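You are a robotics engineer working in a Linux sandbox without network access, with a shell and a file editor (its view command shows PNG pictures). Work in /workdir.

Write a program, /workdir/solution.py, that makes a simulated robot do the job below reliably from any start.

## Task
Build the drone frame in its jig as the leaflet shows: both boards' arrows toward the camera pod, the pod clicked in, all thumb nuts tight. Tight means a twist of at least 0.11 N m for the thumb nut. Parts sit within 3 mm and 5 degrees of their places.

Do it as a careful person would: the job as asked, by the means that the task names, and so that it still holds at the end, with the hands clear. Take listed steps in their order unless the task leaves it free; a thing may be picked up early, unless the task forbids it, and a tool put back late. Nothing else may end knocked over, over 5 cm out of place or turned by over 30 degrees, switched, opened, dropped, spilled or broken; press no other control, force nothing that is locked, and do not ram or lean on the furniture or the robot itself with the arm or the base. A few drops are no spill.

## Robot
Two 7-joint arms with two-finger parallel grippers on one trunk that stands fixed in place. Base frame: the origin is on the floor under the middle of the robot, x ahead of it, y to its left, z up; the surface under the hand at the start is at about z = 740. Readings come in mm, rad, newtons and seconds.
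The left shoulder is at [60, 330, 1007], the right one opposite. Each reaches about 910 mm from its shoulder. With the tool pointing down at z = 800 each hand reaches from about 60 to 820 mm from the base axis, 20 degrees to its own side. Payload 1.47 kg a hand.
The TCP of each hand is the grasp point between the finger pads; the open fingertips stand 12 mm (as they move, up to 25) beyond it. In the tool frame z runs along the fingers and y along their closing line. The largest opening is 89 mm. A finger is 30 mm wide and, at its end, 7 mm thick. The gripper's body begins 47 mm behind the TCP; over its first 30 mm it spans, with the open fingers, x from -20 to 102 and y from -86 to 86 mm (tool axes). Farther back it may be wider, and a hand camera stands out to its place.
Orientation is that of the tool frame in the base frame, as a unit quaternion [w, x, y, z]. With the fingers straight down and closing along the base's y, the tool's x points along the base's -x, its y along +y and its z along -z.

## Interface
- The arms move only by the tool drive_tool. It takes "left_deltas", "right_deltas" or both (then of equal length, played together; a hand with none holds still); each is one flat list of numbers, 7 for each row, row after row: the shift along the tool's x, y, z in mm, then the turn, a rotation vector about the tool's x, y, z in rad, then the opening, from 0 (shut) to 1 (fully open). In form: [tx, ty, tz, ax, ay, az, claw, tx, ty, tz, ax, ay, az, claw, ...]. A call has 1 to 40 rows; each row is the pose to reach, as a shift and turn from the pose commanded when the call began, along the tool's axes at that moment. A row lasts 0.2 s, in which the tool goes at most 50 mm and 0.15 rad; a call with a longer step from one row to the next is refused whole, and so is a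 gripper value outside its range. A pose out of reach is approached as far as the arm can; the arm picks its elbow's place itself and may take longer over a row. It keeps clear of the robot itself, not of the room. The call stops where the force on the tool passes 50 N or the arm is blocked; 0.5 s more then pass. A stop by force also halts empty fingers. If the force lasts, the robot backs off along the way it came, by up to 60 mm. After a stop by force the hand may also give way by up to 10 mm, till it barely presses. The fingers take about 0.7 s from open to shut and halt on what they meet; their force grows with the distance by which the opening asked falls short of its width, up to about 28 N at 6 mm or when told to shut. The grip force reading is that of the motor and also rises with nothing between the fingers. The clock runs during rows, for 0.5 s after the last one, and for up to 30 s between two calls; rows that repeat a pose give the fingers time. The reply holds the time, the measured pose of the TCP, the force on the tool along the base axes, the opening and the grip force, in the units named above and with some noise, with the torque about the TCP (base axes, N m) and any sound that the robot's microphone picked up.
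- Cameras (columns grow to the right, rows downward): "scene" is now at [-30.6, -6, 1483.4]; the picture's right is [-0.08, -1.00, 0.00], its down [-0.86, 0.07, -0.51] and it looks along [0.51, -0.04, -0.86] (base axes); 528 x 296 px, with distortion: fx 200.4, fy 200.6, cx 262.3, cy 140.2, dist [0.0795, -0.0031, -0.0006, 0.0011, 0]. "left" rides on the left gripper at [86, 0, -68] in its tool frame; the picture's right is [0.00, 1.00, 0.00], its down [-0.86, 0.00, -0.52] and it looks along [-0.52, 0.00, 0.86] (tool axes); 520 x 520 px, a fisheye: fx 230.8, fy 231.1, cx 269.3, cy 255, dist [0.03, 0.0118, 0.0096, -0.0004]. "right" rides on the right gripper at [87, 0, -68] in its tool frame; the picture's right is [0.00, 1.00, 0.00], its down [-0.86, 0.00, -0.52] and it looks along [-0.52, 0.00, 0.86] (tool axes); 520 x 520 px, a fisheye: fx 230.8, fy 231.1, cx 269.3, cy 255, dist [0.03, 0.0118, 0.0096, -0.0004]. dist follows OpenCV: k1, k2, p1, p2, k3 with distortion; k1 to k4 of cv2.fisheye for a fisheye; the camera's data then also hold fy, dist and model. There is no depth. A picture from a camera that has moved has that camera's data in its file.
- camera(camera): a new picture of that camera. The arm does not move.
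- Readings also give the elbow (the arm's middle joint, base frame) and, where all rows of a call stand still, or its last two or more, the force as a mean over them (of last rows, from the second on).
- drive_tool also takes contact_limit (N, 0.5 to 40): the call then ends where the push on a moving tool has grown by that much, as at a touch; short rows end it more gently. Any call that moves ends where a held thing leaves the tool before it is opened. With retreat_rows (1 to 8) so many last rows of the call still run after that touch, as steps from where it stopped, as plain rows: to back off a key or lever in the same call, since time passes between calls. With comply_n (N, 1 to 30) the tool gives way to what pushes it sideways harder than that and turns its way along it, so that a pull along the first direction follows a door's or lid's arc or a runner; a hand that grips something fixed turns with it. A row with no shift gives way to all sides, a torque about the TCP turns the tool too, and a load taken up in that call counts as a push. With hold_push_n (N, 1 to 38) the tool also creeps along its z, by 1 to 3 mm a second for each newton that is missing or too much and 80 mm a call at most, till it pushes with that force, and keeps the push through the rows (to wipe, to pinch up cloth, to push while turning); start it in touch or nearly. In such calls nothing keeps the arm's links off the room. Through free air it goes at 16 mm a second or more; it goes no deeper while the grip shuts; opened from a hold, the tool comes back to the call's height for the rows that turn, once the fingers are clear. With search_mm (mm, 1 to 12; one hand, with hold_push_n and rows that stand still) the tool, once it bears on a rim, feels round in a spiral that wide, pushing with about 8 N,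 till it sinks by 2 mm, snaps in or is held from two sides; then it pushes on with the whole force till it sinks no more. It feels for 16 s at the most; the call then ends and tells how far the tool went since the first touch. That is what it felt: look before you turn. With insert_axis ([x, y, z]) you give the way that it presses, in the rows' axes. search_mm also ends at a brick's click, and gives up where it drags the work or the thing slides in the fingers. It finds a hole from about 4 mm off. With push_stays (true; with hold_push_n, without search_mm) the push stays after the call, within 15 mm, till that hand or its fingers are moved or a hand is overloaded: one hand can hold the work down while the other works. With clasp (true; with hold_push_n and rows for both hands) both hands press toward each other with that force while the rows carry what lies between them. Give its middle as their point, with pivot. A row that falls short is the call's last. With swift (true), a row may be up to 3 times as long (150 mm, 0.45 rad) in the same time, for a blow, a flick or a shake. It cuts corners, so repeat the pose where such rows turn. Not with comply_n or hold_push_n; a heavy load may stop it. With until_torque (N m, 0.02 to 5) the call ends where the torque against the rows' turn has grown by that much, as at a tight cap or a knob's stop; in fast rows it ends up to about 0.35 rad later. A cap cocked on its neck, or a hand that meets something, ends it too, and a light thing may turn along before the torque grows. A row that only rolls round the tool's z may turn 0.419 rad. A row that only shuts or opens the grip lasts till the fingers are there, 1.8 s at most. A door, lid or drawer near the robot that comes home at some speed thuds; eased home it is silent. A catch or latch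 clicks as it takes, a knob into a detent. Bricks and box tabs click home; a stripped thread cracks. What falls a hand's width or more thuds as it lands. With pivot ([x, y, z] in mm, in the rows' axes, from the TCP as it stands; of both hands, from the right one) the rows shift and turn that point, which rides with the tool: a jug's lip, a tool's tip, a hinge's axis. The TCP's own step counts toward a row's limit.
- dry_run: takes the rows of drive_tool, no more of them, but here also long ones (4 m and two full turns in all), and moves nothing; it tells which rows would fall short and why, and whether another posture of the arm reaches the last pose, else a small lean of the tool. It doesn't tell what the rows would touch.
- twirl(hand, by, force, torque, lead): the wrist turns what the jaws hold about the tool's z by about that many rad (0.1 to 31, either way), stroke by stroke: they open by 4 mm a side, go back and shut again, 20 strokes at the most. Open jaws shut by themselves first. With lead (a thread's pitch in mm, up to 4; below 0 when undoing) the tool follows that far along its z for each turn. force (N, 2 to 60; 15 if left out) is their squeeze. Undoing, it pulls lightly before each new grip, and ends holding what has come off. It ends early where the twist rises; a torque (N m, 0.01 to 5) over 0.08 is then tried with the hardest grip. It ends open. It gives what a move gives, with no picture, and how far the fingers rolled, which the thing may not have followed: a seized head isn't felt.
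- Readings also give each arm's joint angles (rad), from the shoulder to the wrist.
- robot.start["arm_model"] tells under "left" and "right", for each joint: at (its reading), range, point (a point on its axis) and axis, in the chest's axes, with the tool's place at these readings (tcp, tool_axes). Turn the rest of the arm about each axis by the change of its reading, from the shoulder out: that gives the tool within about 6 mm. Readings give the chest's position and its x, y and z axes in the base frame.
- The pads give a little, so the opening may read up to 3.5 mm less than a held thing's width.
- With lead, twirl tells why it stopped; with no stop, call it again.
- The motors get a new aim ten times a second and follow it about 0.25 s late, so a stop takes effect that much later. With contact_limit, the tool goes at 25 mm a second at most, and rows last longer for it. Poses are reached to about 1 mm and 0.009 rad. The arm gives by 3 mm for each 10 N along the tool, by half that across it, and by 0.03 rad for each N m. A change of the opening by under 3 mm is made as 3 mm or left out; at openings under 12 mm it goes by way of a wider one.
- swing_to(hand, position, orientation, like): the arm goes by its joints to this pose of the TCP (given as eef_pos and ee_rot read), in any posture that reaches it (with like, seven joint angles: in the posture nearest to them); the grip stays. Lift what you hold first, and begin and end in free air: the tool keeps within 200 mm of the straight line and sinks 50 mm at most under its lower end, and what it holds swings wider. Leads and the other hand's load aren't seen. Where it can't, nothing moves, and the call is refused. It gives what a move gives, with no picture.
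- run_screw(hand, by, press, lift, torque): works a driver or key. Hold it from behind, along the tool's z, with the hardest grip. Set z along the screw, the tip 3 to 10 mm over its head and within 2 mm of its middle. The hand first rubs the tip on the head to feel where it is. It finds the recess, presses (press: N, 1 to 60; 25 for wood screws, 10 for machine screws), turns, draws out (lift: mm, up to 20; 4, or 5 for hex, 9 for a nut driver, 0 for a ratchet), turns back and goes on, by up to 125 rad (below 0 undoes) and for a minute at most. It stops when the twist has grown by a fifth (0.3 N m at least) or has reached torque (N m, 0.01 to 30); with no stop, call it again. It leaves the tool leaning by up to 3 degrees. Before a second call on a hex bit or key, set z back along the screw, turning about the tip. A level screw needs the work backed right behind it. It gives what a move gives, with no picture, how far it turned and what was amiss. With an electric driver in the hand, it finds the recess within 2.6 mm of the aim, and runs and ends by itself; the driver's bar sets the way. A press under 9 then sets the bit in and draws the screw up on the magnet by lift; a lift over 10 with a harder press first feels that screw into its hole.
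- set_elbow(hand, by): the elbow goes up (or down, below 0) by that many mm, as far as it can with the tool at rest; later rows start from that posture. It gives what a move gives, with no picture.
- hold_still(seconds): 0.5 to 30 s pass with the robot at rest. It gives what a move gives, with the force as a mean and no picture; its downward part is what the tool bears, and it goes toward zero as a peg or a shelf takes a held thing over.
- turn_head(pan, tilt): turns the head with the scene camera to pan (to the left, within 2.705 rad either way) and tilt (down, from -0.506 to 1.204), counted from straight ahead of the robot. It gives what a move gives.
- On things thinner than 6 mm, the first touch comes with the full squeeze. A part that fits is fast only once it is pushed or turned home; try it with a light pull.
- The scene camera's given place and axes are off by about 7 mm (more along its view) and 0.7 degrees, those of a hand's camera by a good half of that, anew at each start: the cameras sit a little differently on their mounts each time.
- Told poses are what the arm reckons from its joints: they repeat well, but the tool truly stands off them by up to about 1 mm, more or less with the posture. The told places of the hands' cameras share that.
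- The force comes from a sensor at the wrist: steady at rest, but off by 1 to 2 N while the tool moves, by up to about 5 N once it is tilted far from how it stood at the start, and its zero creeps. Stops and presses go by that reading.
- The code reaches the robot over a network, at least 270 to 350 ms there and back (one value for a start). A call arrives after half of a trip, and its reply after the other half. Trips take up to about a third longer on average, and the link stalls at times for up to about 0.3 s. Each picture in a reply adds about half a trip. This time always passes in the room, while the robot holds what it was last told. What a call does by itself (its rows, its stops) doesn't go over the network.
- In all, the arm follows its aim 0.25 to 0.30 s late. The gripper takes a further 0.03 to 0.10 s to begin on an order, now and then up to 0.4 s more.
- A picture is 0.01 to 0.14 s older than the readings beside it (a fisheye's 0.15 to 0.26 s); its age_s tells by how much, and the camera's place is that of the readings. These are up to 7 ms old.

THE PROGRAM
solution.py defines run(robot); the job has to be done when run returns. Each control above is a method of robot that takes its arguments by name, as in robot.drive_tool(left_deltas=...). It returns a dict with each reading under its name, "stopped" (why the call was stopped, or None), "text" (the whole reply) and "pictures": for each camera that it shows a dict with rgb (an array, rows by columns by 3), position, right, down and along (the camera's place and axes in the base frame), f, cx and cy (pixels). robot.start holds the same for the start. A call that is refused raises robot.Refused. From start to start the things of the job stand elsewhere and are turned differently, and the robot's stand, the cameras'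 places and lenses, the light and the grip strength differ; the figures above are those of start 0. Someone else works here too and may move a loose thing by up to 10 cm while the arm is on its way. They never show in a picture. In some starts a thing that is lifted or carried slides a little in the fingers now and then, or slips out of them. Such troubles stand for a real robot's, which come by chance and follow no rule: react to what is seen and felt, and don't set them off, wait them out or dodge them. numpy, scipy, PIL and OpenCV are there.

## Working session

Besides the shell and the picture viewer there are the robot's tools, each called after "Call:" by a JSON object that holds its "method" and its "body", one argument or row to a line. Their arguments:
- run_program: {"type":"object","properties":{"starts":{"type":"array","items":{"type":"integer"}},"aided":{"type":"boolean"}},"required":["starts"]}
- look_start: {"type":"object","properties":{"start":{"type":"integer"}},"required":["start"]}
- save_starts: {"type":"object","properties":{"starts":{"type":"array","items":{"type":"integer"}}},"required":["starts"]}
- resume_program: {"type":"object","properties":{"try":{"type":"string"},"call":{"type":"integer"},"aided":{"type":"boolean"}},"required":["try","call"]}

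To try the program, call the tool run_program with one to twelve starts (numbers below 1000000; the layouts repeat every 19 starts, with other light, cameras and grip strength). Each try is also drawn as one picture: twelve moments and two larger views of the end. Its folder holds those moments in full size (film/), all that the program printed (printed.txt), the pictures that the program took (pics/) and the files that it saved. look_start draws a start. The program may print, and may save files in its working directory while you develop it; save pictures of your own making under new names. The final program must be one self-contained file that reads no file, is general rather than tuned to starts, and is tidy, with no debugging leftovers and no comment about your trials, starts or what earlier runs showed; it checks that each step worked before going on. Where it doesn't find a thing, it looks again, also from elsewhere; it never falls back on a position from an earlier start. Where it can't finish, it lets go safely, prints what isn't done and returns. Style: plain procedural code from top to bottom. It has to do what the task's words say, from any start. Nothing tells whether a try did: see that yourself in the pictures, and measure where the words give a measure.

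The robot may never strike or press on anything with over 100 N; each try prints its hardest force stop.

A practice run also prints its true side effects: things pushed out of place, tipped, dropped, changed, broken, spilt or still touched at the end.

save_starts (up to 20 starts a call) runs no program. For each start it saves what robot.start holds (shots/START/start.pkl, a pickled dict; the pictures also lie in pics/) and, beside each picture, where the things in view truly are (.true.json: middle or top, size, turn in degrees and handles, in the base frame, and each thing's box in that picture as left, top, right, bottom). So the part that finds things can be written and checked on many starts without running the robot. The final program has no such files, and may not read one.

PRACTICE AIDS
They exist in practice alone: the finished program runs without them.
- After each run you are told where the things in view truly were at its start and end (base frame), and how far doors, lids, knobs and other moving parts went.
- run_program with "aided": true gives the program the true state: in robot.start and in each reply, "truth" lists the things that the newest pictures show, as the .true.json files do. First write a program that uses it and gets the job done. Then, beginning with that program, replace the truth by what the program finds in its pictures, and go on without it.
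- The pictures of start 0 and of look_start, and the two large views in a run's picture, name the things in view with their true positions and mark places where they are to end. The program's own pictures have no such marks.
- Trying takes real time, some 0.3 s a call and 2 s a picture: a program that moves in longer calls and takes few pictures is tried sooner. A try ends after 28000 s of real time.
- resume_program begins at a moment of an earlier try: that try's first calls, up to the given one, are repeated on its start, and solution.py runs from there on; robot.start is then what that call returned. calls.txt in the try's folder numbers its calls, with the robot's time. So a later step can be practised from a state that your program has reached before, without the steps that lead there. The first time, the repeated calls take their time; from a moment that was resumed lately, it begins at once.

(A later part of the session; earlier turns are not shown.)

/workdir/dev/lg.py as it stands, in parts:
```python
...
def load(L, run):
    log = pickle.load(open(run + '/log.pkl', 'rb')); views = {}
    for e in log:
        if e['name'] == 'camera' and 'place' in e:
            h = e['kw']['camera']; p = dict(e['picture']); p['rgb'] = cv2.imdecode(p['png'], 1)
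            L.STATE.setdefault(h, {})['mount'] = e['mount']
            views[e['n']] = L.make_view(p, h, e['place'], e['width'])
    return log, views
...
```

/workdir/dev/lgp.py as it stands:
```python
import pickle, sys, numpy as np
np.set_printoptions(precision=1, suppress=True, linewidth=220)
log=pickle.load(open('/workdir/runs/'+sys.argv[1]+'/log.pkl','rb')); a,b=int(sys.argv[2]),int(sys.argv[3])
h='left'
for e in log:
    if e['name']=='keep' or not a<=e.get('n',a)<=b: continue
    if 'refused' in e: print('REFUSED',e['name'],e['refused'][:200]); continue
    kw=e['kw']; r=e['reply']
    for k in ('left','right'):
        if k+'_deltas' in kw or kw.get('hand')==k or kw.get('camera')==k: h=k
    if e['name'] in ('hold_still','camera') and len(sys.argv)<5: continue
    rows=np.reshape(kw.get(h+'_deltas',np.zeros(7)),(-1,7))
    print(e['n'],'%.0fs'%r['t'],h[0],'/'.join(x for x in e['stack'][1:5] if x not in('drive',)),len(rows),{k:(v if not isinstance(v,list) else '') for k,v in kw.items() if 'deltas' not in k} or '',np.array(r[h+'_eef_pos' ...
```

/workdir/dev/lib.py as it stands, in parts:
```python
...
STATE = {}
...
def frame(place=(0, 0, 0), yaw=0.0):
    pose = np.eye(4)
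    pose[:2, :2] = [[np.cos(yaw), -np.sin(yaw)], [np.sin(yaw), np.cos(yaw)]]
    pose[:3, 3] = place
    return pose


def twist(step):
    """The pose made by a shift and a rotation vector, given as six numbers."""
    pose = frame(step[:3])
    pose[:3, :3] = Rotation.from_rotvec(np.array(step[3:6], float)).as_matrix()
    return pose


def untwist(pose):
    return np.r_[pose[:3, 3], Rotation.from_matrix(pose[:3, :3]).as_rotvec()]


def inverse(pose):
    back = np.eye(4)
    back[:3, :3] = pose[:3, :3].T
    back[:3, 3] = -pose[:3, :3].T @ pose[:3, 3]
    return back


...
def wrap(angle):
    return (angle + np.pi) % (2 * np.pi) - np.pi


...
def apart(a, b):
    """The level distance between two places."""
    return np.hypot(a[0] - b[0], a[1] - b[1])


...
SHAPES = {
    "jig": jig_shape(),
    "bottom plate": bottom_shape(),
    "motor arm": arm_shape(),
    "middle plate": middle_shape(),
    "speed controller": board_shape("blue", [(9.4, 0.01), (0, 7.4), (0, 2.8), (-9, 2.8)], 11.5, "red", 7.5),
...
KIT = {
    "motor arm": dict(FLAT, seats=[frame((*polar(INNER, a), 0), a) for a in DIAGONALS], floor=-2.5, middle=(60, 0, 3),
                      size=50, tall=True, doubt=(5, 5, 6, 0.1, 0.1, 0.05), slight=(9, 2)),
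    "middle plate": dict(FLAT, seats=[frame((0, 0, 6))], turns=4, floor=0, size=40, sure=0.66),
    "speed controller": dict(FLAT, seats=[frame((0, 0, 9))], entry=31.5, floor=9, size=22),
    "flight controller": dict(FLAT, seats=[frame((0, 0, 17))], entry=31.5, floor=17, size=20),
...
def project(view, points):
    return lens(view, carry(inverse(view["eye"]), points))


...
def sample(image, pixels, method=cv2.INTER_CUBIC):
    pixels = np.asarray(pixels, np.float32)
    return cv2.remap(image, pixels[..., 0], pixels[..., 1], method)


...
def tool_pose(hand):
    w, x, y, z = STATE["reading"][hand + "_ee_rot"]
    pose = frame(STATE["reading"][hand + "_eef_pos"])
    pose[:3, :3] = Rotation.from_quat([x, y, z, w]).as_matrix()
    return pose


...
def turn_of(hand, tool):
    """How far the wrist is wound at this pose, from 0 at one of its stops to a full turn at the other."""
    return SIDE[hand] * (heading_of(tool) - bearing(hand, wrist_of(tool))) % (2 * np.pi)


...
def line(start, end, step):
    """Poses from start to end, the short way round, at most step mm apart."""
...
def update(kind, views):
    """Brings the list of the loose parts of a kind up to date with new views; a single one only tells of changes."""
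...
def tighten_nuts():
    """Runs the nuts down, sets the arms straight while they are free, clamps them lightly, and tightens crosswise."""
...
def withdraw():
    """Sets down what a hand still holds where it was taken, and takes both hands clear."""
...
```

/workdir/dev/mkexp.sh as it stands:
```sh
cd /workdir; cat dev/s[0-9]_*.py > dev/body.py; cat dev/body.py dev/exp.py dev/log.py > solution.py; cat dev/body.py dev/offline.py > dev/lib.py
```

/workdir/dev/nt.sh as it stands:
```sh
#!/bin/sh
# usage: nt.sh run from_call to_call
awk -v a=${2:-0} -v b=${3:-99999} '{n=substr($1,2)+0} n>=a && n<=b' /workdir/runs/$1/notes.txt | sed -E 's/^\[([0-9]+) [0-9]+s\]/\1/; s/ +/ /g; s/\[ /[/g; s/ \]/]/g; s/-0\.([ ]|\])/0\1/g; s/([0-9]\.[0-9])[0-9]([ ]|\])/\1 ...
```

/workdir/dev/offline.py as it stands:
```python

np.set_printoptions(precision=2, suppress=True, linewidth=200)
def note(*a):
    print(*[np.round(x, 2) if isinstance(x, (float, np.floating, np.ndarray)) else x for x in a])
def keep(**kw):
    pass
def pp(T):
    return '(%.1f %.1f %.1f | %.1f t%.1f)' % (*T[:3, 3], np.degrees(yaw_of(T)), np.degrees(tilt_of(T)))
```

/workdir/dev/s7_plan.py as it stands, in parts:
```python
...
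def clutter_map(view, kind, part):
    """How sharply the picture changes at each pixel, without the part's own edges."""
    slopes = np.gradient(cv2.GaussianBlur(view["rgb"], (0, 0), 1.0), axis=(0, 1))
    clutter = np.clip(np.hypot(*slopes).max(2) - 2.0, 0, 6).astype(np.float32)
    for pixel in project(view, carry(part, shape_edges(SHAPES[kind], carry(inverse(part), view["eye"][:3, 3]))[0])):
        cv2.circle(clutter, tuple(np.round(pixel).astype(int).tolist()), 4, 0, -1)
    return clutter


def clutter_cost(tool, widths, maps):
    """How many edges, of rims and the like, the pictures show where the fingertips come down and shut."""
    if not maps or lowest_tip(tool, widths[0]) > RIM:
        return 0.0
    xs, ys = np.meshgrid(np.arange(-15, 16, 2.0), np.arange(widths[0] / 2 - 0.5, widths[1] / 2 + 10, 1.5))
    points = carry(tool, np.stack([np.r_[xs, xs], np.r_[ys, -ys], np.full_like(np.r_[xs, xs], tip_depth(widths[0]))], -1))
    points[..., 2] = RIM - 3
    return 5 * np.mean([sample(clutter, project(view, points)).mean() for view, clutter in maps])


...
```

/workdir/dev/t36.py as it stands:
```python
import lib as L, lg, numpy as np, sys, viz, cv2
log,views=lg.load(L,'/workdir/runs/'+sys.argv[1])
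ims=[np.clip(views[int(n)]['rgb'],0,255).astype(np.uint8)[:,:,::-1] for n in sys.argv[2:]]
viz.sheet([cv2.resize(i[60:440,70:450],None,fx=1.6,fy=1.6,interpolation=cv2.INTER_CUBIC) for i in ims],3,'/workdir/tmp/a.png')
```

View /workdir/tmp/a.png

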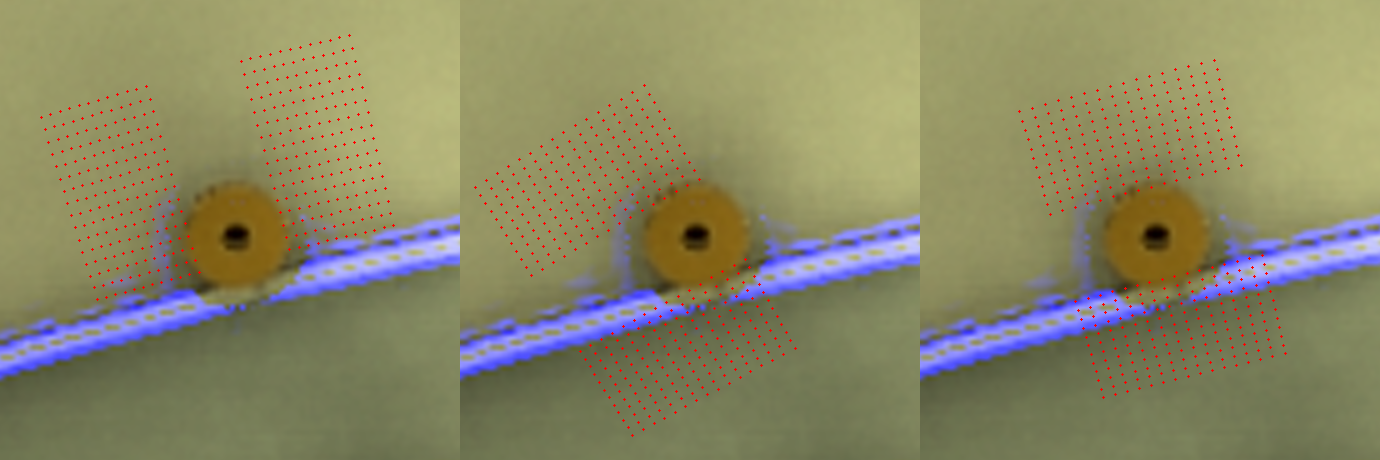

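```bash
cd /workdir && python3 - <<'E'
def sub(f,old,new):
    s=open(f).read(); assert s.count(old)==1,(f,old,s.count(old)); open(f,'w').write(s.replace(old,new))
f='dev/s7_plan.py'
sub(f,'np.clip(np.hypot(*slopes).max(2) - 2.0, 0, 6)','np.clip(1.5 * (np.hypot(*slopes).max(2) - 3.5), 0, 6)')
sub(f,'''    xs, ys = np.meshgrid(np.arange(-15, 16, 2.0), np.arange(widths[0] / 2 - 0.5, widths[1] / 2 + 10, 1.5))
''','''    inner = 0.75 if widths[0] < 16 else widths[0] / 2 + 1
    xs, ys = np.meshgrid(np.arange(-15, 16, 2.0), np.arange(inner, widths[1] / 2 + 10, 1.5))
''')
sub(f,'''    return 5 * np.mean([sample(clutter, project(view, points)).mean() for view, clutter in maps])''',
'''    return np.mean([sample(clutter, project(view, points), cv2.INTER_LINEAR).sum() for view, clutter in maps]) / 65''')
E
sh dev/mkexp.sh; cd dev;  OMP_NUM_THREADS=1 OPENBLAS_NUM_THREADS=1 python3 t37.py
```

```text
left 113.43 270 0 168 2.6 2.0
left 113.43 270 -6 167 3.0 1.9
left 113.43 270 6 168 3.0 2.0
left 113.43 300 0 -162 3.5 2.9
left 113.43 150 0 48 3.6 3.4
left 113.43 300 6 -162 3.8 2.9
left 113.43 330 0 -132 3.8 3.4
left 113.43 150 -6 48 3.9 3.4
right -10.5 0 0 90 2.5 1.1
right 10.5 0 0 -90 2.5 1.1
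right -10.5 0 6 90 2.9 1.0
right 10.5 0 6 -90 2.9 1.0
right -10.5 0 -6 90 2.9 1.0
right 10.5 0 -6 -90 2.9 1.0
right -10.5 0 11 90 3.9 1.0
right 10.5 0 11 -90 3.9 1.0
```

```bash
cd /workdir/dev && export OMP_NUM_THREADS=1 OPENBLAS_NUM_THREADS=1 && cat > t39.py <<'E'
import lib as L, lg, numpy as np, pickle
from scipy.spatial.transform import Rotation as R
log,views=lg.load(L,'/workdir/runs/021_start46')
b=[e for e in log if e.get('what')=='built'][0]
class Mock:
    class Refused(Exception): pass
    def __init__(s,reading):
        s.r=dict(reading); s.n=0; s.ang=[0.]*4; s.tq=0
    def put(s,h,T,w=None):
        x,y,z,ww=R.from_matrix(T[:3,:3]).as_quat(); s.r[h+'_ee_rot']=[ww,x,y,z]; s.r[h+'_eef_pos']=list(T[:3,3])
        j=list(s.r[h+'_joint angles']); j[2]=j[4]=0; t=j[6]+np.pi; j[6]=t+L.wrap(L.turn_of(h,T)-t)-np.pi; s.r[h+'_joint angles']=j
        assert abs(j[6])<3.05,j
        if w is not None: s.r[h+'_gripper_width']=w
    def drive_tool(s,**kw):
        s.n+=1; h='left' if 'left_deltas' in kw else 'right'; rows=np.reshape(kw[h+'_deltas'],(-1,7)); assert 1<=len(rows)<=40
        T0=prev=L.tool_pose(h); s.r['stopped']=None
        for row in rows:
            T=T0@L.twist(row); d=L.untwist(L.inverse(prev)@T); prev=T
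            assert np.linalg.norm(d[:3])<=50 and (np.linalg.norm(d[3:])<=.15 or np.linalg.norm(d[3:5])<1e-3 and abs(d[5])<.419),d
            near=[i for i in range(4) if L.apart((L.STATE['frame']@L.KIT['thumb nut']['seats'][i])[:3,3],T[:3,3])<3 and T[2,3]<830]
            w=max(row[6]*88.7,15 if near else 0); s.put(h,T,w); s.tq=0
            if near and w==15:
                s.ang[near[0]]+=d[5]; s.tq=max(0,.2*(s.ang[near[0]]-37))
                if s.tq>kw.get('until_torque',9): s.r['stopped']='torque'; break
        s.r[h+'_ft_torque']=[0,0,s.tq]; return dict(s.r)
    def hold_still(s,**kw): s.r['stopped']=None; return dict(s.r)
    def swing_to(s,**kw): raise s.Refused()
rd=[e for e in log if e.get('n')==b['n']-1 and 'reply' in e][0]['reply']
L.STATE.update(b['state']); L.STATE.update(robot=Mock(rd),reading=rd,held=None)
for h in L.HANDS: L.STATE[h]['aim']=L.tool_pose(h)
L.look=lambda h: dict(views[454],hand=h)
rng=np.random.default_rng(0)
L.fit=lambda v,sh,g,*a: g@L.frame(yaw=rng.normal()*.02*(sh is L.SHAPES['motor arm'])); L.agreement=lambda *a:(.9,100)
out=[]; L.note=lambda *a: out.append(a)
L.tighten_nuts(); print(L.STATE['robot'].ang,L.STATE['turned'],L.STATE['robot'].n); L.withdraw()
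print([ (a[0].strip(),a[1]) for a in out if 'frame' not in a[0]])
E
python3 t39.py 2>&1 | cut -c1-2500
```

```text
[np.float64(38.119999999999955), np.float64(38.11999999999994), np.float64(38.11999999999994), np.float64(38.11999999999995)] [np.float64(37.4), np.float64(37.4), np.float64(37.4), np.float64(37.4)] 183
[('nut', 0), ('nut', 2), ('nut', 1), ('nut', 3), ('arm', 45), ('shut', np.float64(24.6)), ('arm', 45), ('arm', 135), ('arm', -135), ('shut', np.float64(24.6)), ('arm', -135), ('arm', -45), ('shut', np.float64(24.6)), ('arm', -45), ('shut', np.float64(24.6)), ('nut', 0), ('resisted', np.float64(37.4)), ('nut', 2), ('resisted', np.float64(37.4)), ('nut', 1), ('resisted', np.float64(37.4)), ('nut', 3), ('resisted', np.float64(37.4)), ('arm', 45), ('arm', 135), ('arm', -135), ('arm', -45), ('nut', 0), ('tight', array([10, 13, 15, 18, 20, 22])), ('nut', 2), ('tight', array([10, 13, 15, 18, 20, 22])), ('nut', 1), ('tight', array([10, 13, 15, 18, 20, 22])), ('nut', 3), ('tight', array([10, 13, 15, 18, 20, 22]))]
```

Call:
{"method": "run_program", "body": {
  "starts": [51,52,53,54]
}}

```text
start 51: the program ran to its end; ended at 1408 s after 799 calls; force stops 0; side effects: none; picture: runs/022_start51/film.png
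truly, at the start (base frame, mm): motor arm middle [618.0, 461.0, 772.0], turned 0.0 degrees; motor arm middle [618.0, 403.0, 772.0], turned 0.0 degrees; motor arm middle [652.0, 343.0, 772.0], turned -10.0 degrees; motor arm middle [618.0, 287.0, 772.0], turned 0.0 degrees; middle plate middle [477.0, 304.0, 755.0], turned -90.0 degrees; top plate middle [476.0, 421.0, 756.0], turned -90.0 degrees; speed controller middle [468.0, -110.0, 757.0], turned -90.0 degrees; flight controller middle [468.0, -192.0, 757.0], turned -90.0 degrees; spacer middle [621.0, -156.0, 759.0], turned 151.0 degrees; spacer middle [653.0, -273.0, 754.0], turned -179.0 degrees; spacer middle [731.0, -112.0, 754.0], turned 136.0 degrees; spacer middle [785.0, -138.0, 754.0], turned -99.0 degrees; thumb nut middle [522.0, -85.0, 751.0], turned 123.0 degrees; thumb nut middle [550.0, -120.0, 751.0], turned 103.0 degrees; thumb nut middle [582.0, -50.0, 745.0], turned 129.0 degrees; thumb nut middle [521.0, -44.0, 745.0], turned -55.0 degrees
truly, at the end (base frame, mm): motor arm middle [639.0, 42.0, 772.0], turned -46.0 degrees; motor arm middle [524.0, 43.0, 772.0], turned -134.0 degrees; motor arm middle [639.0, 159.0, 772.0], turned 44.0 degrees; motor arm middle [523.0, 159.0, 772.0], turned 135.0 degrees; middle plate middle [581.0, 101.0, 760.0], turned 90.0 degrees; top plate middle [582.0, 82.0, 793.0], turned -90.0 degrees; speed controller middle [581.0, 102.0, 766.0], turned -90.0 degrees; spacer middle [549.0, 134.0, 776.0], turned 93.0 degrees; spacer middle [614.0, 134.0, 776.0], turned -22.0 degrees; spacer middle [549.0, 68.0, 776.0], turned -163.0 degrees; thumb nut middle [615.0, 68.0, 798.0], turned 91.0 degrees; thumb nut middle [614.0, 134.0, 798.0], turned 65.0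 degrees; thumb nut middle [549.0, 68.0, 798.0], turned 92.0 degrees; thumb nut middle [548.0, 134.0, 798.0], turned -95.0 degrees; camera pod middle [581.0, 175.0, 774.0], turned -89.0 degrees; large kit tray middle [558.0, 374.0, 747.0], turned -90.0 degrees
Done: the frame is built and its nuts are tight.
real 3679 s, began 12:41:48

start 52: the program ran to its end; ended at 1430 s after 813 calls; force stops 0; side effects: none; picture: runs/022_start52/film.png
truly, at the start (base frame, mm): motor arm middle [553.0, 311.0, 772.0], turned -3.0 degrees; motor arm middle [549.0, 253.0, 772.0], turned -3.0 degrees; motor arm middle [706.0, 220.0, 759.0], turned -125.0 degrees; motor arm middle [543.0, 137.0, 772.0], turned -3.0 degrees; middle plate middle [403.0, 162.0, 755.0], turned -93.0 degrees; top plate middle [409.0, 279.0, 756.0], turned -93.0 degrees; speed controller middle [418.0, -260.0, 757.0], turned -90.0 degrees; flight controller middle [418.0, -342.0, 757.0], turned -90.0 degrees; spacer middle [743.0, -189.0, 754.0], turned 78.0 degrees; spacer middle [694.0, -211.0, 754.0], turned -36.0 degrees; spacer middle [651.0, -278.0, 754.0], turned -155.0 degrees; spacer middle [594.0, -362.0, 759.0], turned 31.0 degrees; thumb nut middle [491.0, -225.0, 751.0], turned 107.0 degrees; thumb nut middle [368.0, -188.0, 745.0], turned -33.0 degrees; thumb nut middle [452.0, -437.0, 745.0], turned 43.0 degrees; thumb nut middle [349.0, -308.0, 745.0], turned 133.0 degrees
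truly, at the end (base frame, mm): motor arm middle [475.0, -108.0, 772.0], turned -133.0 degrees; motor arm middle [589.0, 10.0, 772.0], turned 46.0 degrees; motor arm middle [473.0, 9.0, 772.0], turned 136.0 degrees; motor arm middle [590.0, -106.0, 772.0], turned -44.0 degrees; middle plate middle [532.0, -49.0, 760.0], turned -90.0 degrees; top plate middle [532.0, -67.0, 793.0], turned -90.0 degrees; speed controller middle [531.0, -49.0, 766.0], turned -90.0 degrees; spacer middle [565.0, -81.0, 776.0], turned -160.0 degrees; spacer middle [499.0, -81.0, 776.0], turned 68.0 degrees; spacer middle [564.0, -15.0, 776.0], turned 12.0 degrees; spacer middle [499.0, -16.0, 776.0], turned -24.0 degrees; thumb nut middle [564.0, -15.0, 798.0], turned 74.0 degrees; thumb nut middle [498.0, -16.0, 798.0], turned -70.0 degrees; thumb nut middle [565.0, -81.0, 798.0], turned -106.0 degrees; camera pod middle [531.0, 25.0, 774.0], turned -90.0 degrees; hardware tray middle [500.0, -312.0, 748.0], turned -90.0 degrees
Done: the frame is built and its nuts are tight.
real 5251 s, began 12:41:44

start 53: the program ran to its end; ended at 926 s after 511 calls; force stops 0; side effects: none; picture: runs/022_start53/film.png
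truly, at the start (base frame, mm): motor arm middle [689.0, 270.0, 772.0], turned 170.0 degrees; motor arm middle [610.0, 214.0, 772.0], turned 0.0 degrees; motor arm middle [712.0, 21.0, 768.0], turned 6.0 degrees; motor arm middle [709.0, 147.0, 769.0], turned 162.0 degrees; middle plate middle [468.0, 115.0, 755.0], turned -90.0 degrees; top plate middle [468.0, 232.0, 756.0], turned -90.0 degrees; speed controller middle [445.0, -314.0, 757.0], turned -78.0 degrees; flight controller middle [462.0, -394.0, 757.0], turned -78.0 degrees; spacer middle [688.0, -309.0, 754.0], turned 158.0 degrees; spacer middle [701.0, -406.0, 754.0], turned 24.0 degrees; spacer middle [702.0, -259.0, 754.0], turned 115.0 degrees; spacer middle [770.0, -453.0, 754.0], turned 66.0 degrees; thumb nut middle [398.0, -240.0, 745.0], turned -60.0 degrees; thumb nut middle [530.0, -378.0, 751.0], turned 54.0 degrees; thumb nut middle [496.0, -265.0, 751.0], turned 96.0 degrees; thumb nut middle [473.0, -486.0, 745.0], turned 169.0 degrees
truly, at the end (base frame, mm): motor arm middle [523.0, -157.0, 772.0], turned -135.0 degrees; motor arm middle [639.0, -41.0, 772.0], turned 45.0 degrees; motor arm middle [701.0, 54.0, 751.0], turned 13.0 degrees; motor arm middle [640.0, -157.0, 772.0], turned -45.0 degrees; middle plate middle [468.0, 115.0, 755.0], turned -90.0 degrees; top plate middle [468.0, 232.0, 756.0], turned -90.0 degrees; speed controller middle [445.0, -314.0, 757.0], turned -78.0 degrees; flight controller middle [462.0, -394.0, 757.0], turned -78.0 degrees; spacer middle [688.0, -309.0, 754.0], turned 158.0 degrees; spacer middle [701.0, -406.0, 754.0], turned 24.0 degrees; spacer middle [702.0, -259.0, 754.0], turned 115.0 degrees; spacer middle [770.0, -453.0, 754.0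], turned 66.0 degrees; thumb nut middle [398.0, -240.0, 745.0], turned -60.0 degrees; thumb nut middle [530.0, -378.0, 751.0], turned 54.0 degrees; thumb nut middle [496.0, -265.0, 751.0], turned 96.0 degrees; thumb nut middle [473.0, -486.0, 745.0], turned 169.0 degrees
Not done: a motor arm could not be put on
Not on the frame: 1 motor arm, 1 middle plate, 1 speed controller, 1 flight controller, 1 camera pod, 4 spacer, 1 top plate, 4 thumb nut
real 1236 s, began 12:41:47

start 54: the program ran to its end; ended at 1480 s after 843 calls; force stops 0; side effects: none; picture: runs/022_start54/film.png
truly, at the start (base frame, mm): motor arm middle [607.0, 359.0, 772.0], turned -9.0 degrees; motor arm middle [598.0, 302.0, 772.0], turned -9.0 degrees; motor arm middle [590.0, 245.0, 772.0], turned -9.0 degrees; motor arm middle [641.0, 174.0, 776.0], turned 159.0 degrees; middle plate middle [444.0, 225.0, 755.0], turned -99.0 degrees; top plate middle [461.0, 341.0, 756.0], turned -99.0 degrees; speed controller middle [418.0, -210.0, 757.0], turned -90.0 degrees; flight controller middle [418.0, -292.0, 757.0], turned -90.0 degrees; spacer middle [572.0, -386.0, 754.0], turned 42.0 degrees; spacer middle [694.0, -215.0, 754.0], turned 2.0 degrees; spacer middle [595.0, -201.0, 759.0], turned 124.0 degrees; spacer middle [605.0, -140.0, 754.0], turned -138.0 degrees; thumb nut middle [461.0, -145.0, 745.0], turned 132.0 degrees; thumb nut middle [490.0, -313.0, 751.0], turned 27.0 degrees; thumb nut middle [343.0, -307.0, 745.0], turned -26.0 degrees; thumb nut middle [506.0, -179.0, 751.0], turned -150.0 degrees
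truly, at the end (base frame, mm): motor arm middle [472.0, -58.0, 772.0], turned -134.0 degrees; motor arm middle [588.0, -58.0, 772.0], turned -45.0 degrees; motor arm middle [588.0, 58.0, 772.0], turned 45.0 degrees; motor arm middle [472.0, 59.0, 772.0], turned 135.0 degrees; middle plate middle [530.0, 0.0, 760.0], turned 0.0 degrees; top plate middle [530.0, -19.0, 793.0], turned -90.0 degrees; speed controller middle [530.0, 1.0, 766.0], turned -90.0 degrees; spacer middle [563.0, 33.0, 776.0], turned 176.0 degrees; spacer middle [497.0, 34.0, 776.0], turned -105.0 degrees; spacer middle [562.0, -32.0, 776.0], turned 56.0 degrees; spacer middle [497.0, -32.0, 776.0], turned -135.0 degrees; thumb nut middle [497.0, -32.0, 798.0], turned 83.0 degrees; thumb nut middle [497.0, 34.0, 798.0], turned -6.0 degrees; thumb nut middle [563.0, 33.0, 798.0], turned 159.0 degrees; camera pod middle [531.0, 75.0, 774.0], turned -91.0 degrees; hardware tray middle [500.0, -262.0, 748.0], turned -90.0 degrees
Done: the frame is built and its nuts are tight.
real 4525 s, began 12:41:48
```

```bash
cd /workdir; cp solution.py dev/sol_022.py; sh dev/nt.sh 022_start53 0 9999 150 | grep -v "frame \[" | head -120
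```

```text
63 changed motor arm (649.6 8.1 751.6 | 7.6 t13.6) -> ['(648.8 12.5 755.1 | 6.5 t6.5)']
63 take motor arm left (648.8 12.5 755.1 | 6.5 t6.5) x 72 yaw 180 lean -16 cost 4.7 
66 seen (649.0 12.4 756.0 | 6.6 t7.5) 0.7 245 0.75
69 shut 14.0 [0.2 -0.6 0.2] tips -0.48
70 LOST (716.7 19.6 866.3 | 6.3 t8.6) stopped in row 5 (left hand): the held thing left the tool; the commanded pose is now the measured one
77 take motor arm left (749.8 259.5 753.2 | 170.2 t0.0) x 113.4 yaw 30 lean 0 cost 8.8 rest
80 seen (750.1 259.0 753.1 | 170.0 t0.0) 0.7 245 0.88
83 shut 28.4 [-0.1 -0.1 -0.2] tips 8.85
87 in hand [0.0 0.4 0.5 -1.5 -0.6 -0.1] 0.7 g 27.0
100 take motor arm right (424.2 -158.5 739.9 | 105.4 t0.0) x 72 yaw 180 lean 0 cost 0.8 
103 seen (424.7 -157.7 739.9 | 105.7 t0.0) 0.9 231 0.93
105 touched, tips 0.6 [-0.3 -0.3 0.8] feel 2.5
107 shut 13.5 [0.2 0. 0.3] tips 0.54
111 in hand [-0.0 -0.1 0.8 0.0 0.0 -0.1] 0.9 g 27.5
114 in hand [-0.0 -0.0 0.8 -0.1 -0.0 -0.0] 0.9 g 27.8
116 down [-0.0 0.5 0.1] [0. 0. -0.5] 
120 seated [0.8 -0.0 3.7 0.1 0.2 -0.1] 0.7
123 seated [-0.3 0.1 0.8 0.2 0.3 -0.7] 0.68
127 take motor arm left (548.6 214.0 752.8 | 0.2 t0.0) x 113.4 yaw 240 lean 0 cost 8.8 rest
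130 seen (548.6 214.0 753.3 | 0.2 t0.0) 0.7 216 0.94
133 shut 28.4 [0.2 0. 0.] tips 9.47
137 in hand [-1.3 0.2 2.6 -1.4 -4.2 0.1] 0.8 g 27.3
138 LOST (395.9 -48.9 798.5 | 164.9 t4.2) stopped in row 4 (left hand): the held thing left the tool; the commanded pose is now the measured one
145 take motor arm left (394.0 -145.3 739.6 | 64.3 t0.0) x 72 yaw 0 lean 0 cost 1.4 
148 seen (393.7 -145.3 740.2 | 64.1 t0.0) 0.7 230 0.88
151 shut 13.5 [-0.2 -0.3 -0.2] tips 0.19
155 in hand [-0.1 0.1 0.7 0.3 0.1 0.1] 0.7 g 27.6
158 in hand [-0.2 0.4 3.4 -1.2 3.5 -0.1] 0.8 g 27.5
161 in hand [-0.3 0.2 0.9 -0.1 0.2 0.1] 0.8 g 27.4
163 down [0.1 0.0 -0.0] [-0.2 0. 0.7] 
167 seated [-0.3 -0.1 -0.4 -0.0 -0.0 0.2] 0.73
170 take motor arm left (765.0 128.5 745.1 | 161.6 t4.5) x 113.4 yaw 0 lean 0 cost 8.7 rest
173 seen (765.5 128.3 744.4 | 161.7 t4.6) 0.8 245 0.86
176 shut 28.9 [-0.1 0.2 -0.3] tips 9.34
180 in hand [-0.4 0.2 0.1 -1.4 0.3 0.0] 0.8 g 27.5
193 take motor arm right (409.1 -160.0 739.9 | 90.3 t0.0) x 72 yaw 0 lean 0 cost 0.7 
196 seen (408.8 -160.2 738.2 | 89.9 t0.0) 0.9 232 0.94
198 touched, tips 2.4 [-0.3 -0.4 0.4] feel 2.5
200 shut 13.5 [-0.1 -0.3 0.3] tips 2.32
204 in hand [0.0 -0.2 0.1 -0.1 0.0 0.1] 0.9 g 27.9
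207 in hand [-0.0 -0.1 0.3 -0.1 0.1 0.0] 0.8 g 28.5
209 down [0.0 0.6 0.1] [-0.1 -0.3 -0.5] 
213 seated [-0.8 0.5 -1.6 -0.0 -0.0 -0.1] 0.71
489 not arrived right (155.2 -349.9 917.4 | 107.3 t0.0) (193.6 -374.3 924.9 | 104.8 t0.4) [-0.3 -1.4 0.0 3.0 0.0 1.5 -2.1]
490 not arrived right (155.2 -349.9 917.4 | 107.3 t0.0) (192.8 -374.0 925.6 | 104.8 t0.1) [-0.3 -1.4 0.0 3.0 0.0 1.5 -2.1]
490 swing refused right [-0.3 -1.4 0.0 3.0 0.0 1.5 -2.1]
494 not arrived right (155.2 -349.9 917.4 | 107.3 t0.0) (195.0 -364.3 917.2 | 107.1 t0.2) [-0.2 -1.4 0.0 3.0 0.0 1.5 -2.1]
495 not arrived right (155.2 -349.9 917.4 | 107.3 t0.0) (195.2 -364.4 917.7 | 107.1 t0.3) [-0.2 -1.4 0.0 3.0 0.0 1.5 -2.1]
```

View /workdir/runs/022_start53/film.png

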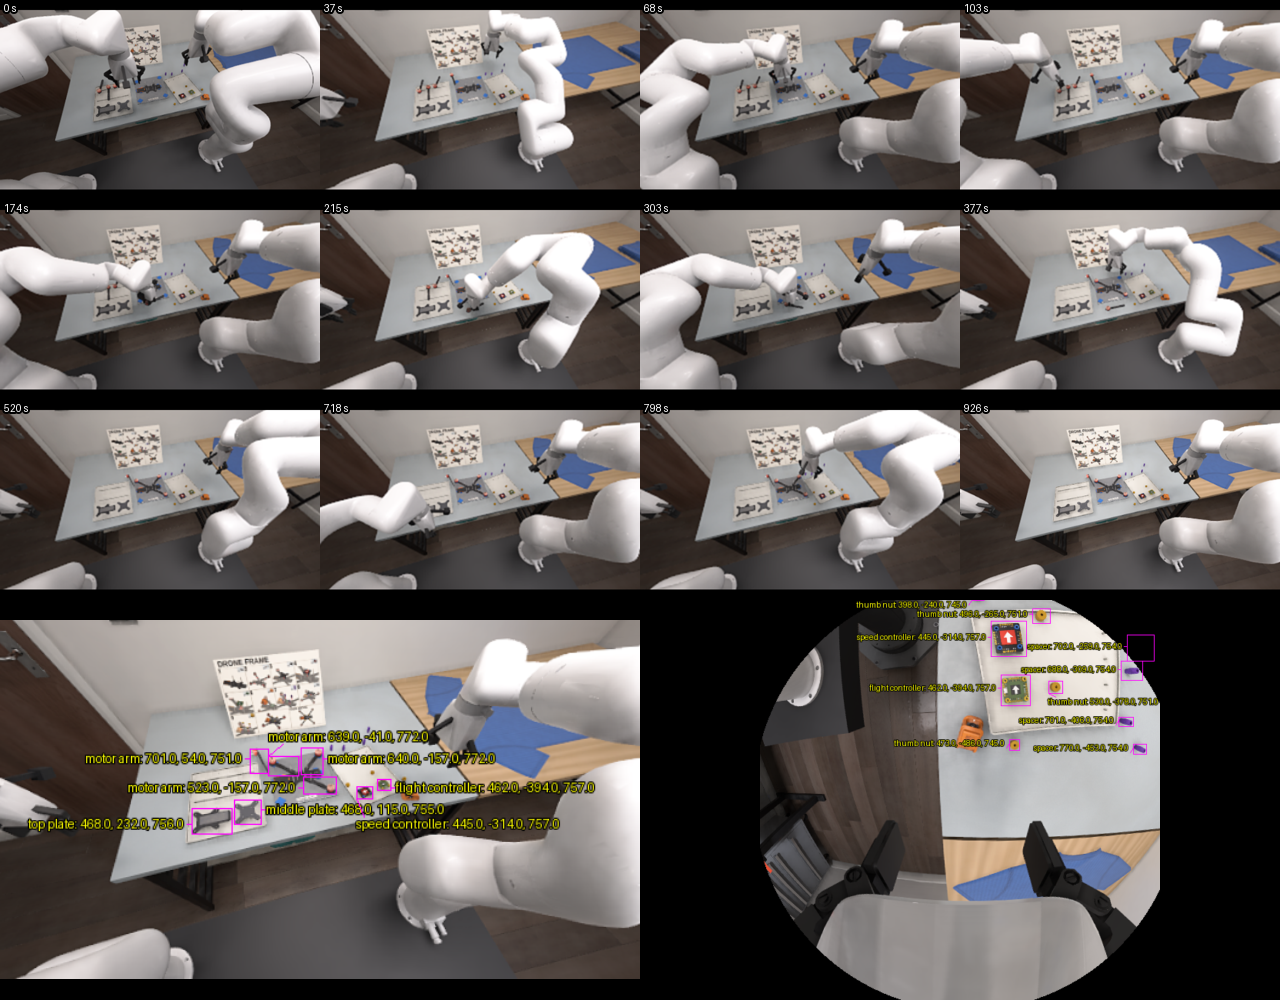

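```bash
cd /workdir/dev && export OMP_NUM_THREADS=1 OPENBLAS_NUM_THREADS=1 && grep camera ../runs/022_start53/calls.txt | awk '{printf $1" "}' | cut -c1-300; echo; python3 t36.py 022_start53 66 74 142; python3 lgp.py 022_start53 68 71 | cut -c1-220; for r in 51 52 54; do echo == $r; sh nt.sh 022_start$r 0 9999 110 | grep -v "^[0-9]* \(frame\|seen\|shut\|in hand\|take\|down\|seated\|pod\|nut\|resisted\)" | sed 's/stopped.*//; s/(0.*//' | tr '\n' ';'; echo; done
```

```text
5 8 11 14 17 22 25 28 31 35 38 41 44 47 51 54 57 60 63 66 74 77 80 87 95 100 103 111 114 120 123 127 130 137 142 145 148 155 158 161 167 170 173 180 188 193 196 204 207 213 217 220 223 226 229 233 236 239 242 245 249 252 255 258 261 265 268 271 274 277 281 284 287 290 293 297 300 303 306 309 313 316

68 137s l go/touch_down/take 7 {'contact_limit': 5} [716.8  20.3 773.9] F [ 0.3 -0.5 -0.5] Mz 0.02 w 25.7 g 0.0 J [ 0.5  1.1 -0.   1.  -0.1  1.   0.6]  
69 138s l go/take/mount_one 1  [716.8  20.3 774.3] F [ 0.2 -0.6  0.2] Mz 0.01 w 14.0 g 27.6 J [ 0.5  1.1 -0.   1.  -0.1  1.   0.6]  
70 141s l rise/take/mount_one 5  [716.7  19.6 866.3] F [ 0.3 -0.6 -0.3] Mz 0.02 w 0.0 g 22.5 J [ 0.5  1.  -0.   0.9 -0.1  1.1  0.6]  stopped in row 5 (left hand): the held thing left the tool; the commanded pose is now t
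71 142s l rise/mount_one/build 3  [716.4  19.5 882.6] F [ 0.4 -0.5 -0.4] Mz 0.01 w 0.0 g 23.1 J [ 0.5  1.  -0.   0.9 -0.1  1.2  0.6]  
REFUSED swing_to it found no way there; nothing moved
== 51
278 not arrived right (684.1 -218.9 865.0 | -120.0 t6.0) (681.6 -219.4 849.6 | -120.2 t6.6) [0.5 0.8 -0.5 1.3 ;355 LOST (730.6 -77.9 865.5 | -127.0 t11.2) ;469 NOT TAKEN (581.9 -39.5 802.3 | -90.2 t0.2) None;473 changed thumb nut (582.2 -49.9 739.9 | -0.0 t0.0) -> ['(522.4 -85.0 744.8 | -0.0 t0.0)', '(550.5 -119.9 74;626 arm 45 left 0 0 6.7 5.0 ;634 arm 45 left 0 0 6.7 0.1 ;637 arm 135 left 0 0 6.7 2.5 ;645 arm 135 left 0 0 6.7 0.4 ;648 arm -135 left 180 -6 7.2 -0.7 ;651 arm -45 left 0 0 6.7 -0.4 ;692 arm 45 left 0 0 6.7 0.4 ;695 arm 135 left 0 0 6.7 0.7 ;698 arm -135 left 180 -6 7.2 -0.6 ;701 arm -45 left 0 0 6.7 -0.4 ;724 tight [3 5 4 1 1 8 10 11 15 18 20 21] zero 0.0 snap;748 tight [10 13 16 10 7 0 3 15 13 22 21] zero 0.0 snap;771 tight [0 -2 3 6 10 10 14 14 23 21] zero 0.0 snap;794 tight [-2 2 5 10 10 13 16 19 18 15] zero 0.0 snap;
== 52
89 touched, tips 1.8 [-1.3 -0.5 3.6] feel 2.5;243 not arrived right (681.4 -226.0 865.0 | -120.0 t0.0) (680.9 -225.5 851.1 | -119.7 t0.0) [0.1 0.6 0.0 1.4 -;405 search [-1.5 -3.9 2.0] [2.2 1.5 0.8] ;428 search [1.9 2.1 1.5] [-1.2 -0.2 3.3] ;543 arm 45 right 0 0 6.7 3.7 ;551 arm 45 right 0 0 6.7 -0.0 ;556 arm 135 right 0 0 6.7 2.0 ;564 arm 135 right 0 0 6.7 -0.1 ;567 arm -135 right 0 0 6.7 -6.6 ;575 arm -135 right 0 0 6.7 -0.1 ;578 arm -45 right 180 0 6.8 -3.1 ;586 arm -45 right 180 0 6.7 -0.3 ;631 arm 45 right 0 0 6.7 1.4 ;634 arm 135 right 0 0 6.7 1.0 ;637 arm -135 right 0 0 6.7 0.7 ;640 arm -45 right 180 0 6.8 0.1 ;661 tight [6 9 14 7 0 7 14 14 20 23] zero -0.0 snap;724 tight [-1 0 -1 2 2 2 4 5 4 7 6 8 10 13 13 14 14 8 4 -2 13 17 6 4 3 5 22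 13 5 4 6 7 8 6 6 7 7 7 12 8 4 -3 8;779 tight [0 0 0 4 0 1 2 2 1 4 3 3 17 10 6 4 -3 2 6 5 4 5 6 5 3 3 3 11 6 8 9 7 7 10 6 8 8 9 4 20 17 12] zero -;807 tight [2 1 4 6 8 14 14 17 13 6 2 4 15 26 22] zero -0.0 snap;812 not arrived right (390.0 -500.1 967.1 | 30.0 t0.0) (387.7 -499.2 967.8 | 29.5 t0.1) [0.4 -0.5 -0.8 2.3 -0.;
== 54
131 changed motor arm (530.1 259.1 763.9 | -10.7 t5.0) -> ['(530.3 252.9 753.3 | -8.6 t0.0)'];187 LOST (475.3 -103.4 864.2 | -90.3 t0.5) ;194 changed speed controller (445.4 -213.4 741.3 | 170.5 t0.0) -> ['(444.8 -210.0 753.3 | 70.0 t5.8)'];199 touched, tips 3.5 [0.1 -0.6 3.3] feel 2.5;199 NOT TAKEN (447.8 -218.8 778.8 | 64.9 t27.4) None;208 touched, tips 4.0 [-0.7 -0.8 1.3] feel 2.5;208 NOT TAKEN (448.6 -210.9 777.2 | 71.9 t19.7) ;217 touched, tips 2.8 [-0.9 -0.9 1.2] feel 2.5;322 not arrived right (664.4 -267.2 865.0 | 60.0 t0.0) (665.0 -267.3 849.2 | 60.3 t0.0) [0.3 0.6 -0.3 1.5 0.2 ;439 not arrived right (497.8 33.0 865.0 | -90.5 t0.0) (496.7 34.8 864.0 | -90.2 t0.3) [0.7 0.4 0. 1.7 0 0.9 2.;617 arm 45 right 0 0 7.2 3.1 ;625 arm 45 right 0 0 7.1 -0.0 ;628 arm 135 right 0 0 6.7 2.7 ;636 arm 135 right 0 0 6.7 0.4 ;639 arm -135 right 180 0 6.7 -6.4 ;647 arm -135 right 0 0 6.7 -0.7 ;650 arm -45 right 180 -6 7.7 -5.7 ;658 arm -45 right 180 -6 7.6 -0.3 ;697 arm 45 right 180 0 7.1 0.8 ;700 arm 135 right 0 0 6.7 0.9 ;703 arm -135 right 0 0 6.7 -0.8 ;706 arm -45 right 180 -6 7.6 0.0 ;747 tight [7 7 9 15 14 16 20 16 8 10 3 -5 6 19 17 13 7 3 -2 9 21 14 12 8 -1 -4 18 20 12 8] zero 0.0 snap;773 tight [7 8 14 10 13 10 8 2 -5 12 17 19 19] zero 0.0 snap;815 tight [3 5 9 8 14 16 19 9 9 2 -2 16 19 19 9 11 2 0 3 23 14 15 -1 2 -4 14 18 17 9] zero 0.0 snap;838 tight [6 4 -1 7 7 12 12 22 23 17] zero -0.0 snap;
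```

View /workdir/tmp/a.png

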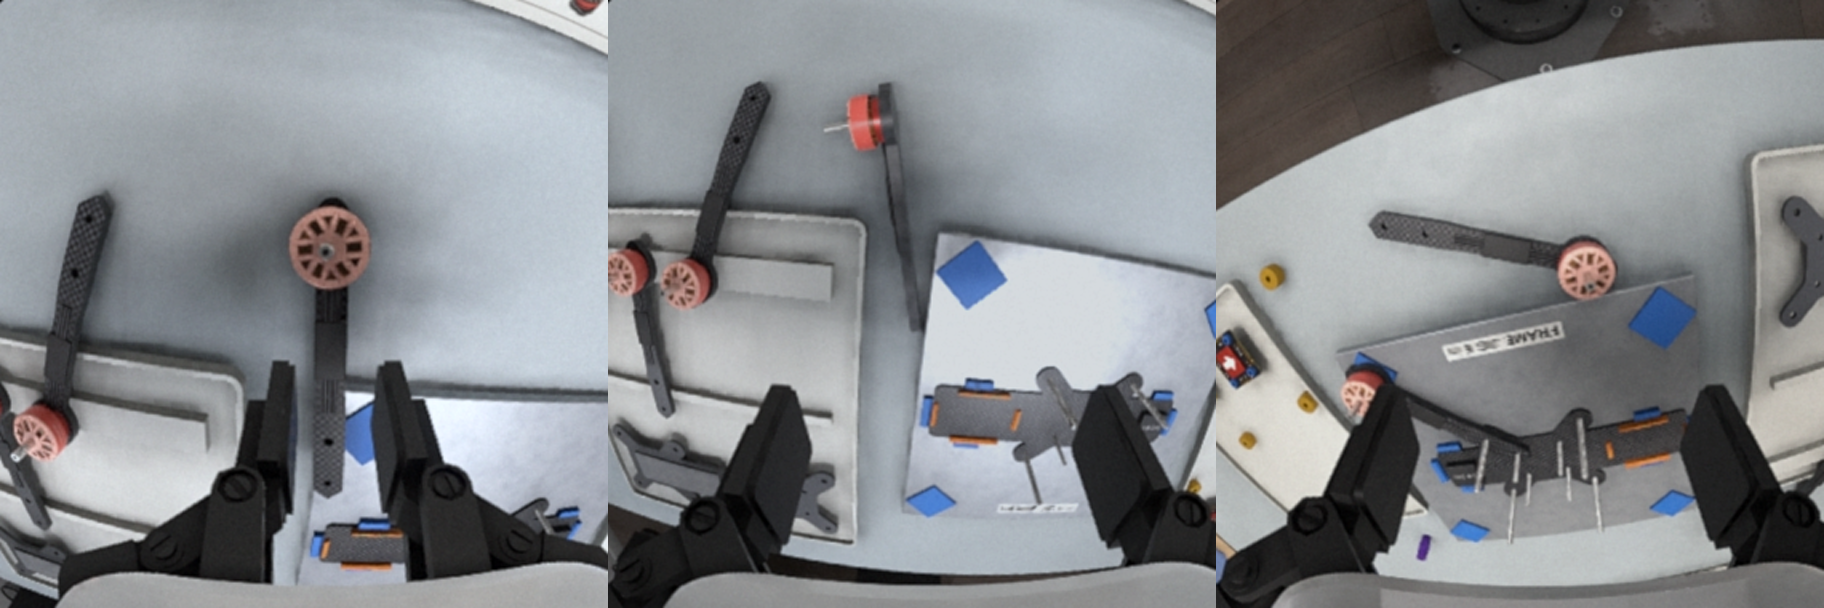

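```bash
cd /workdir/dev && cat > t40.py <<'E'
import pickle, sys, numpy as np
import cv2
rows=[]
for run in sys.argv[1:]:
    log=pickle.load(open('/workdir/runs/'+run+'/log.pkl','rb')); cur=None
    tot={}
    for e in log:
        if 'reply' in e:
            k=[s for s in e['stack'] if s in('tighten_nut','turn_nut','straighten_arm','mount_one','survey','study_jig')]; k=k[0] if k else '-'
            tot[k]=tot.get(k,0)+e['real']
        if 'reply' in e and e['name']=='drive_tool' and 'tighten_nut' in e['stack'][:3]:
            h='left' if 'left_deltas' in e['kw'] else 'right'; r=e['reply']
            if e['stack'][2]=='grip_nut': cur=[]; rows.append((run,e['n'],cur))
            if e['stack'][2] in('grip_nut','tighten_nut'): cur.append([r[h+'_ft_torque'][2],r[h+'_gripper_width'],*r[h+'_contact_force'],r[h+'_grip_force']])
    print(run,{k:round(v) for k,v in tot.items()})
W,H=440,190; im=np.full((H*((len(rows)+3)//4),W*4,3),255,np.uint8)
for i,(run,n,c) in enumerate(rows):
    c=np.array(c); x0,y0=i%4*W+10,i//4*H+130
    for v,col in((0,(0,0,0)),(.11,(200,200,200)),(.2,(200,200,200))): cv2.line(im,(x0,int(y0-v*450)),(x0+420,int(y0-v*450)),col,1)
    for ys,col in ((c[:,0]*450,(0,0,255)),((c[:,1]-15.5)*35,(255,0,0)),(np.hypot(c[:,2],c[:,3])*5,(0,160,0))):
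        cv2.polylines(im,[np.c_[x0+9*np.arange(len(c)),y0-ys].astype(np.int32)],False,col,1,cv2.LINE_AA)
    cv2.putText(im,'%s %d g%.0f'%(run[-2:],n,c[:,5].mean()),(x0,y0-115),0,.5,(0,0,0))
cv2.imwrite('/workdir/tmp/a.png',im)
E
python3 t40.py 022_start51 022_start52 022_start54
```

```text
Traceback (most recent call last):
  File "/workdir/dev/t40.py", line 14, in <module>
    if e['stack'][2] in('grip_nut','tighten_nut'): cur.append([r[h+'_ft_torque'][2],r[h+'_gripper_width'],*r[h+'_contact_force'],r[h+'_grip_force']])
                                                   ^^^^^^^^^^
AttributeError: 'NoneType' object has no attribute 'append'
```

View /workdir/tmp/a.png

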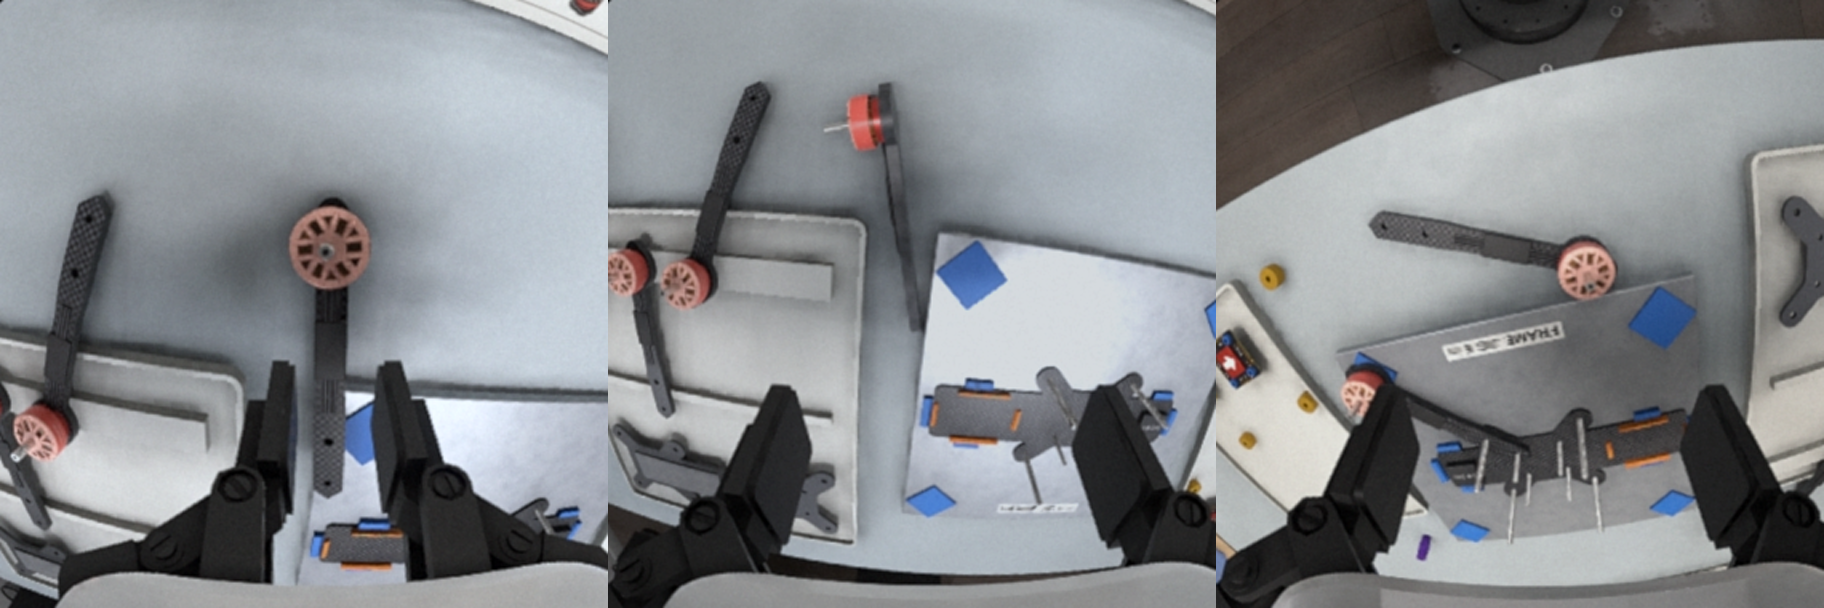

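```bash
cd /workdir/dev && sed -i "s/'tighten_nut' in e\['stack'\]\[:3\]/'tighten_nut' in e['stack'][:4]/" t40.py && python3 t40.py 022_start51 022_start52 022_start54 && echo ok
```

```text
022_start51 {'-': 51, 'study_jig': 67, 'survey': 148, 'mount_one': 1068, 'turn_nut': 1791, 'straighten_arm': 88, 'tighten_nut': 363}
022_start52 {'-': 53, 'study_jig': 67, 'survey': 48, 'mount_one': 1161, 'turn_nut': 2174, 'straighten_arm': 143, 'tighten_nut': 1515}
022_start54 {'-': 47, 'study_jig': 65, 'survey': 113, 'mount_one': 1130, 'turn_nut': 2194, 'straighten_arm': 145, 'tighten_nut': 726}
ok
```

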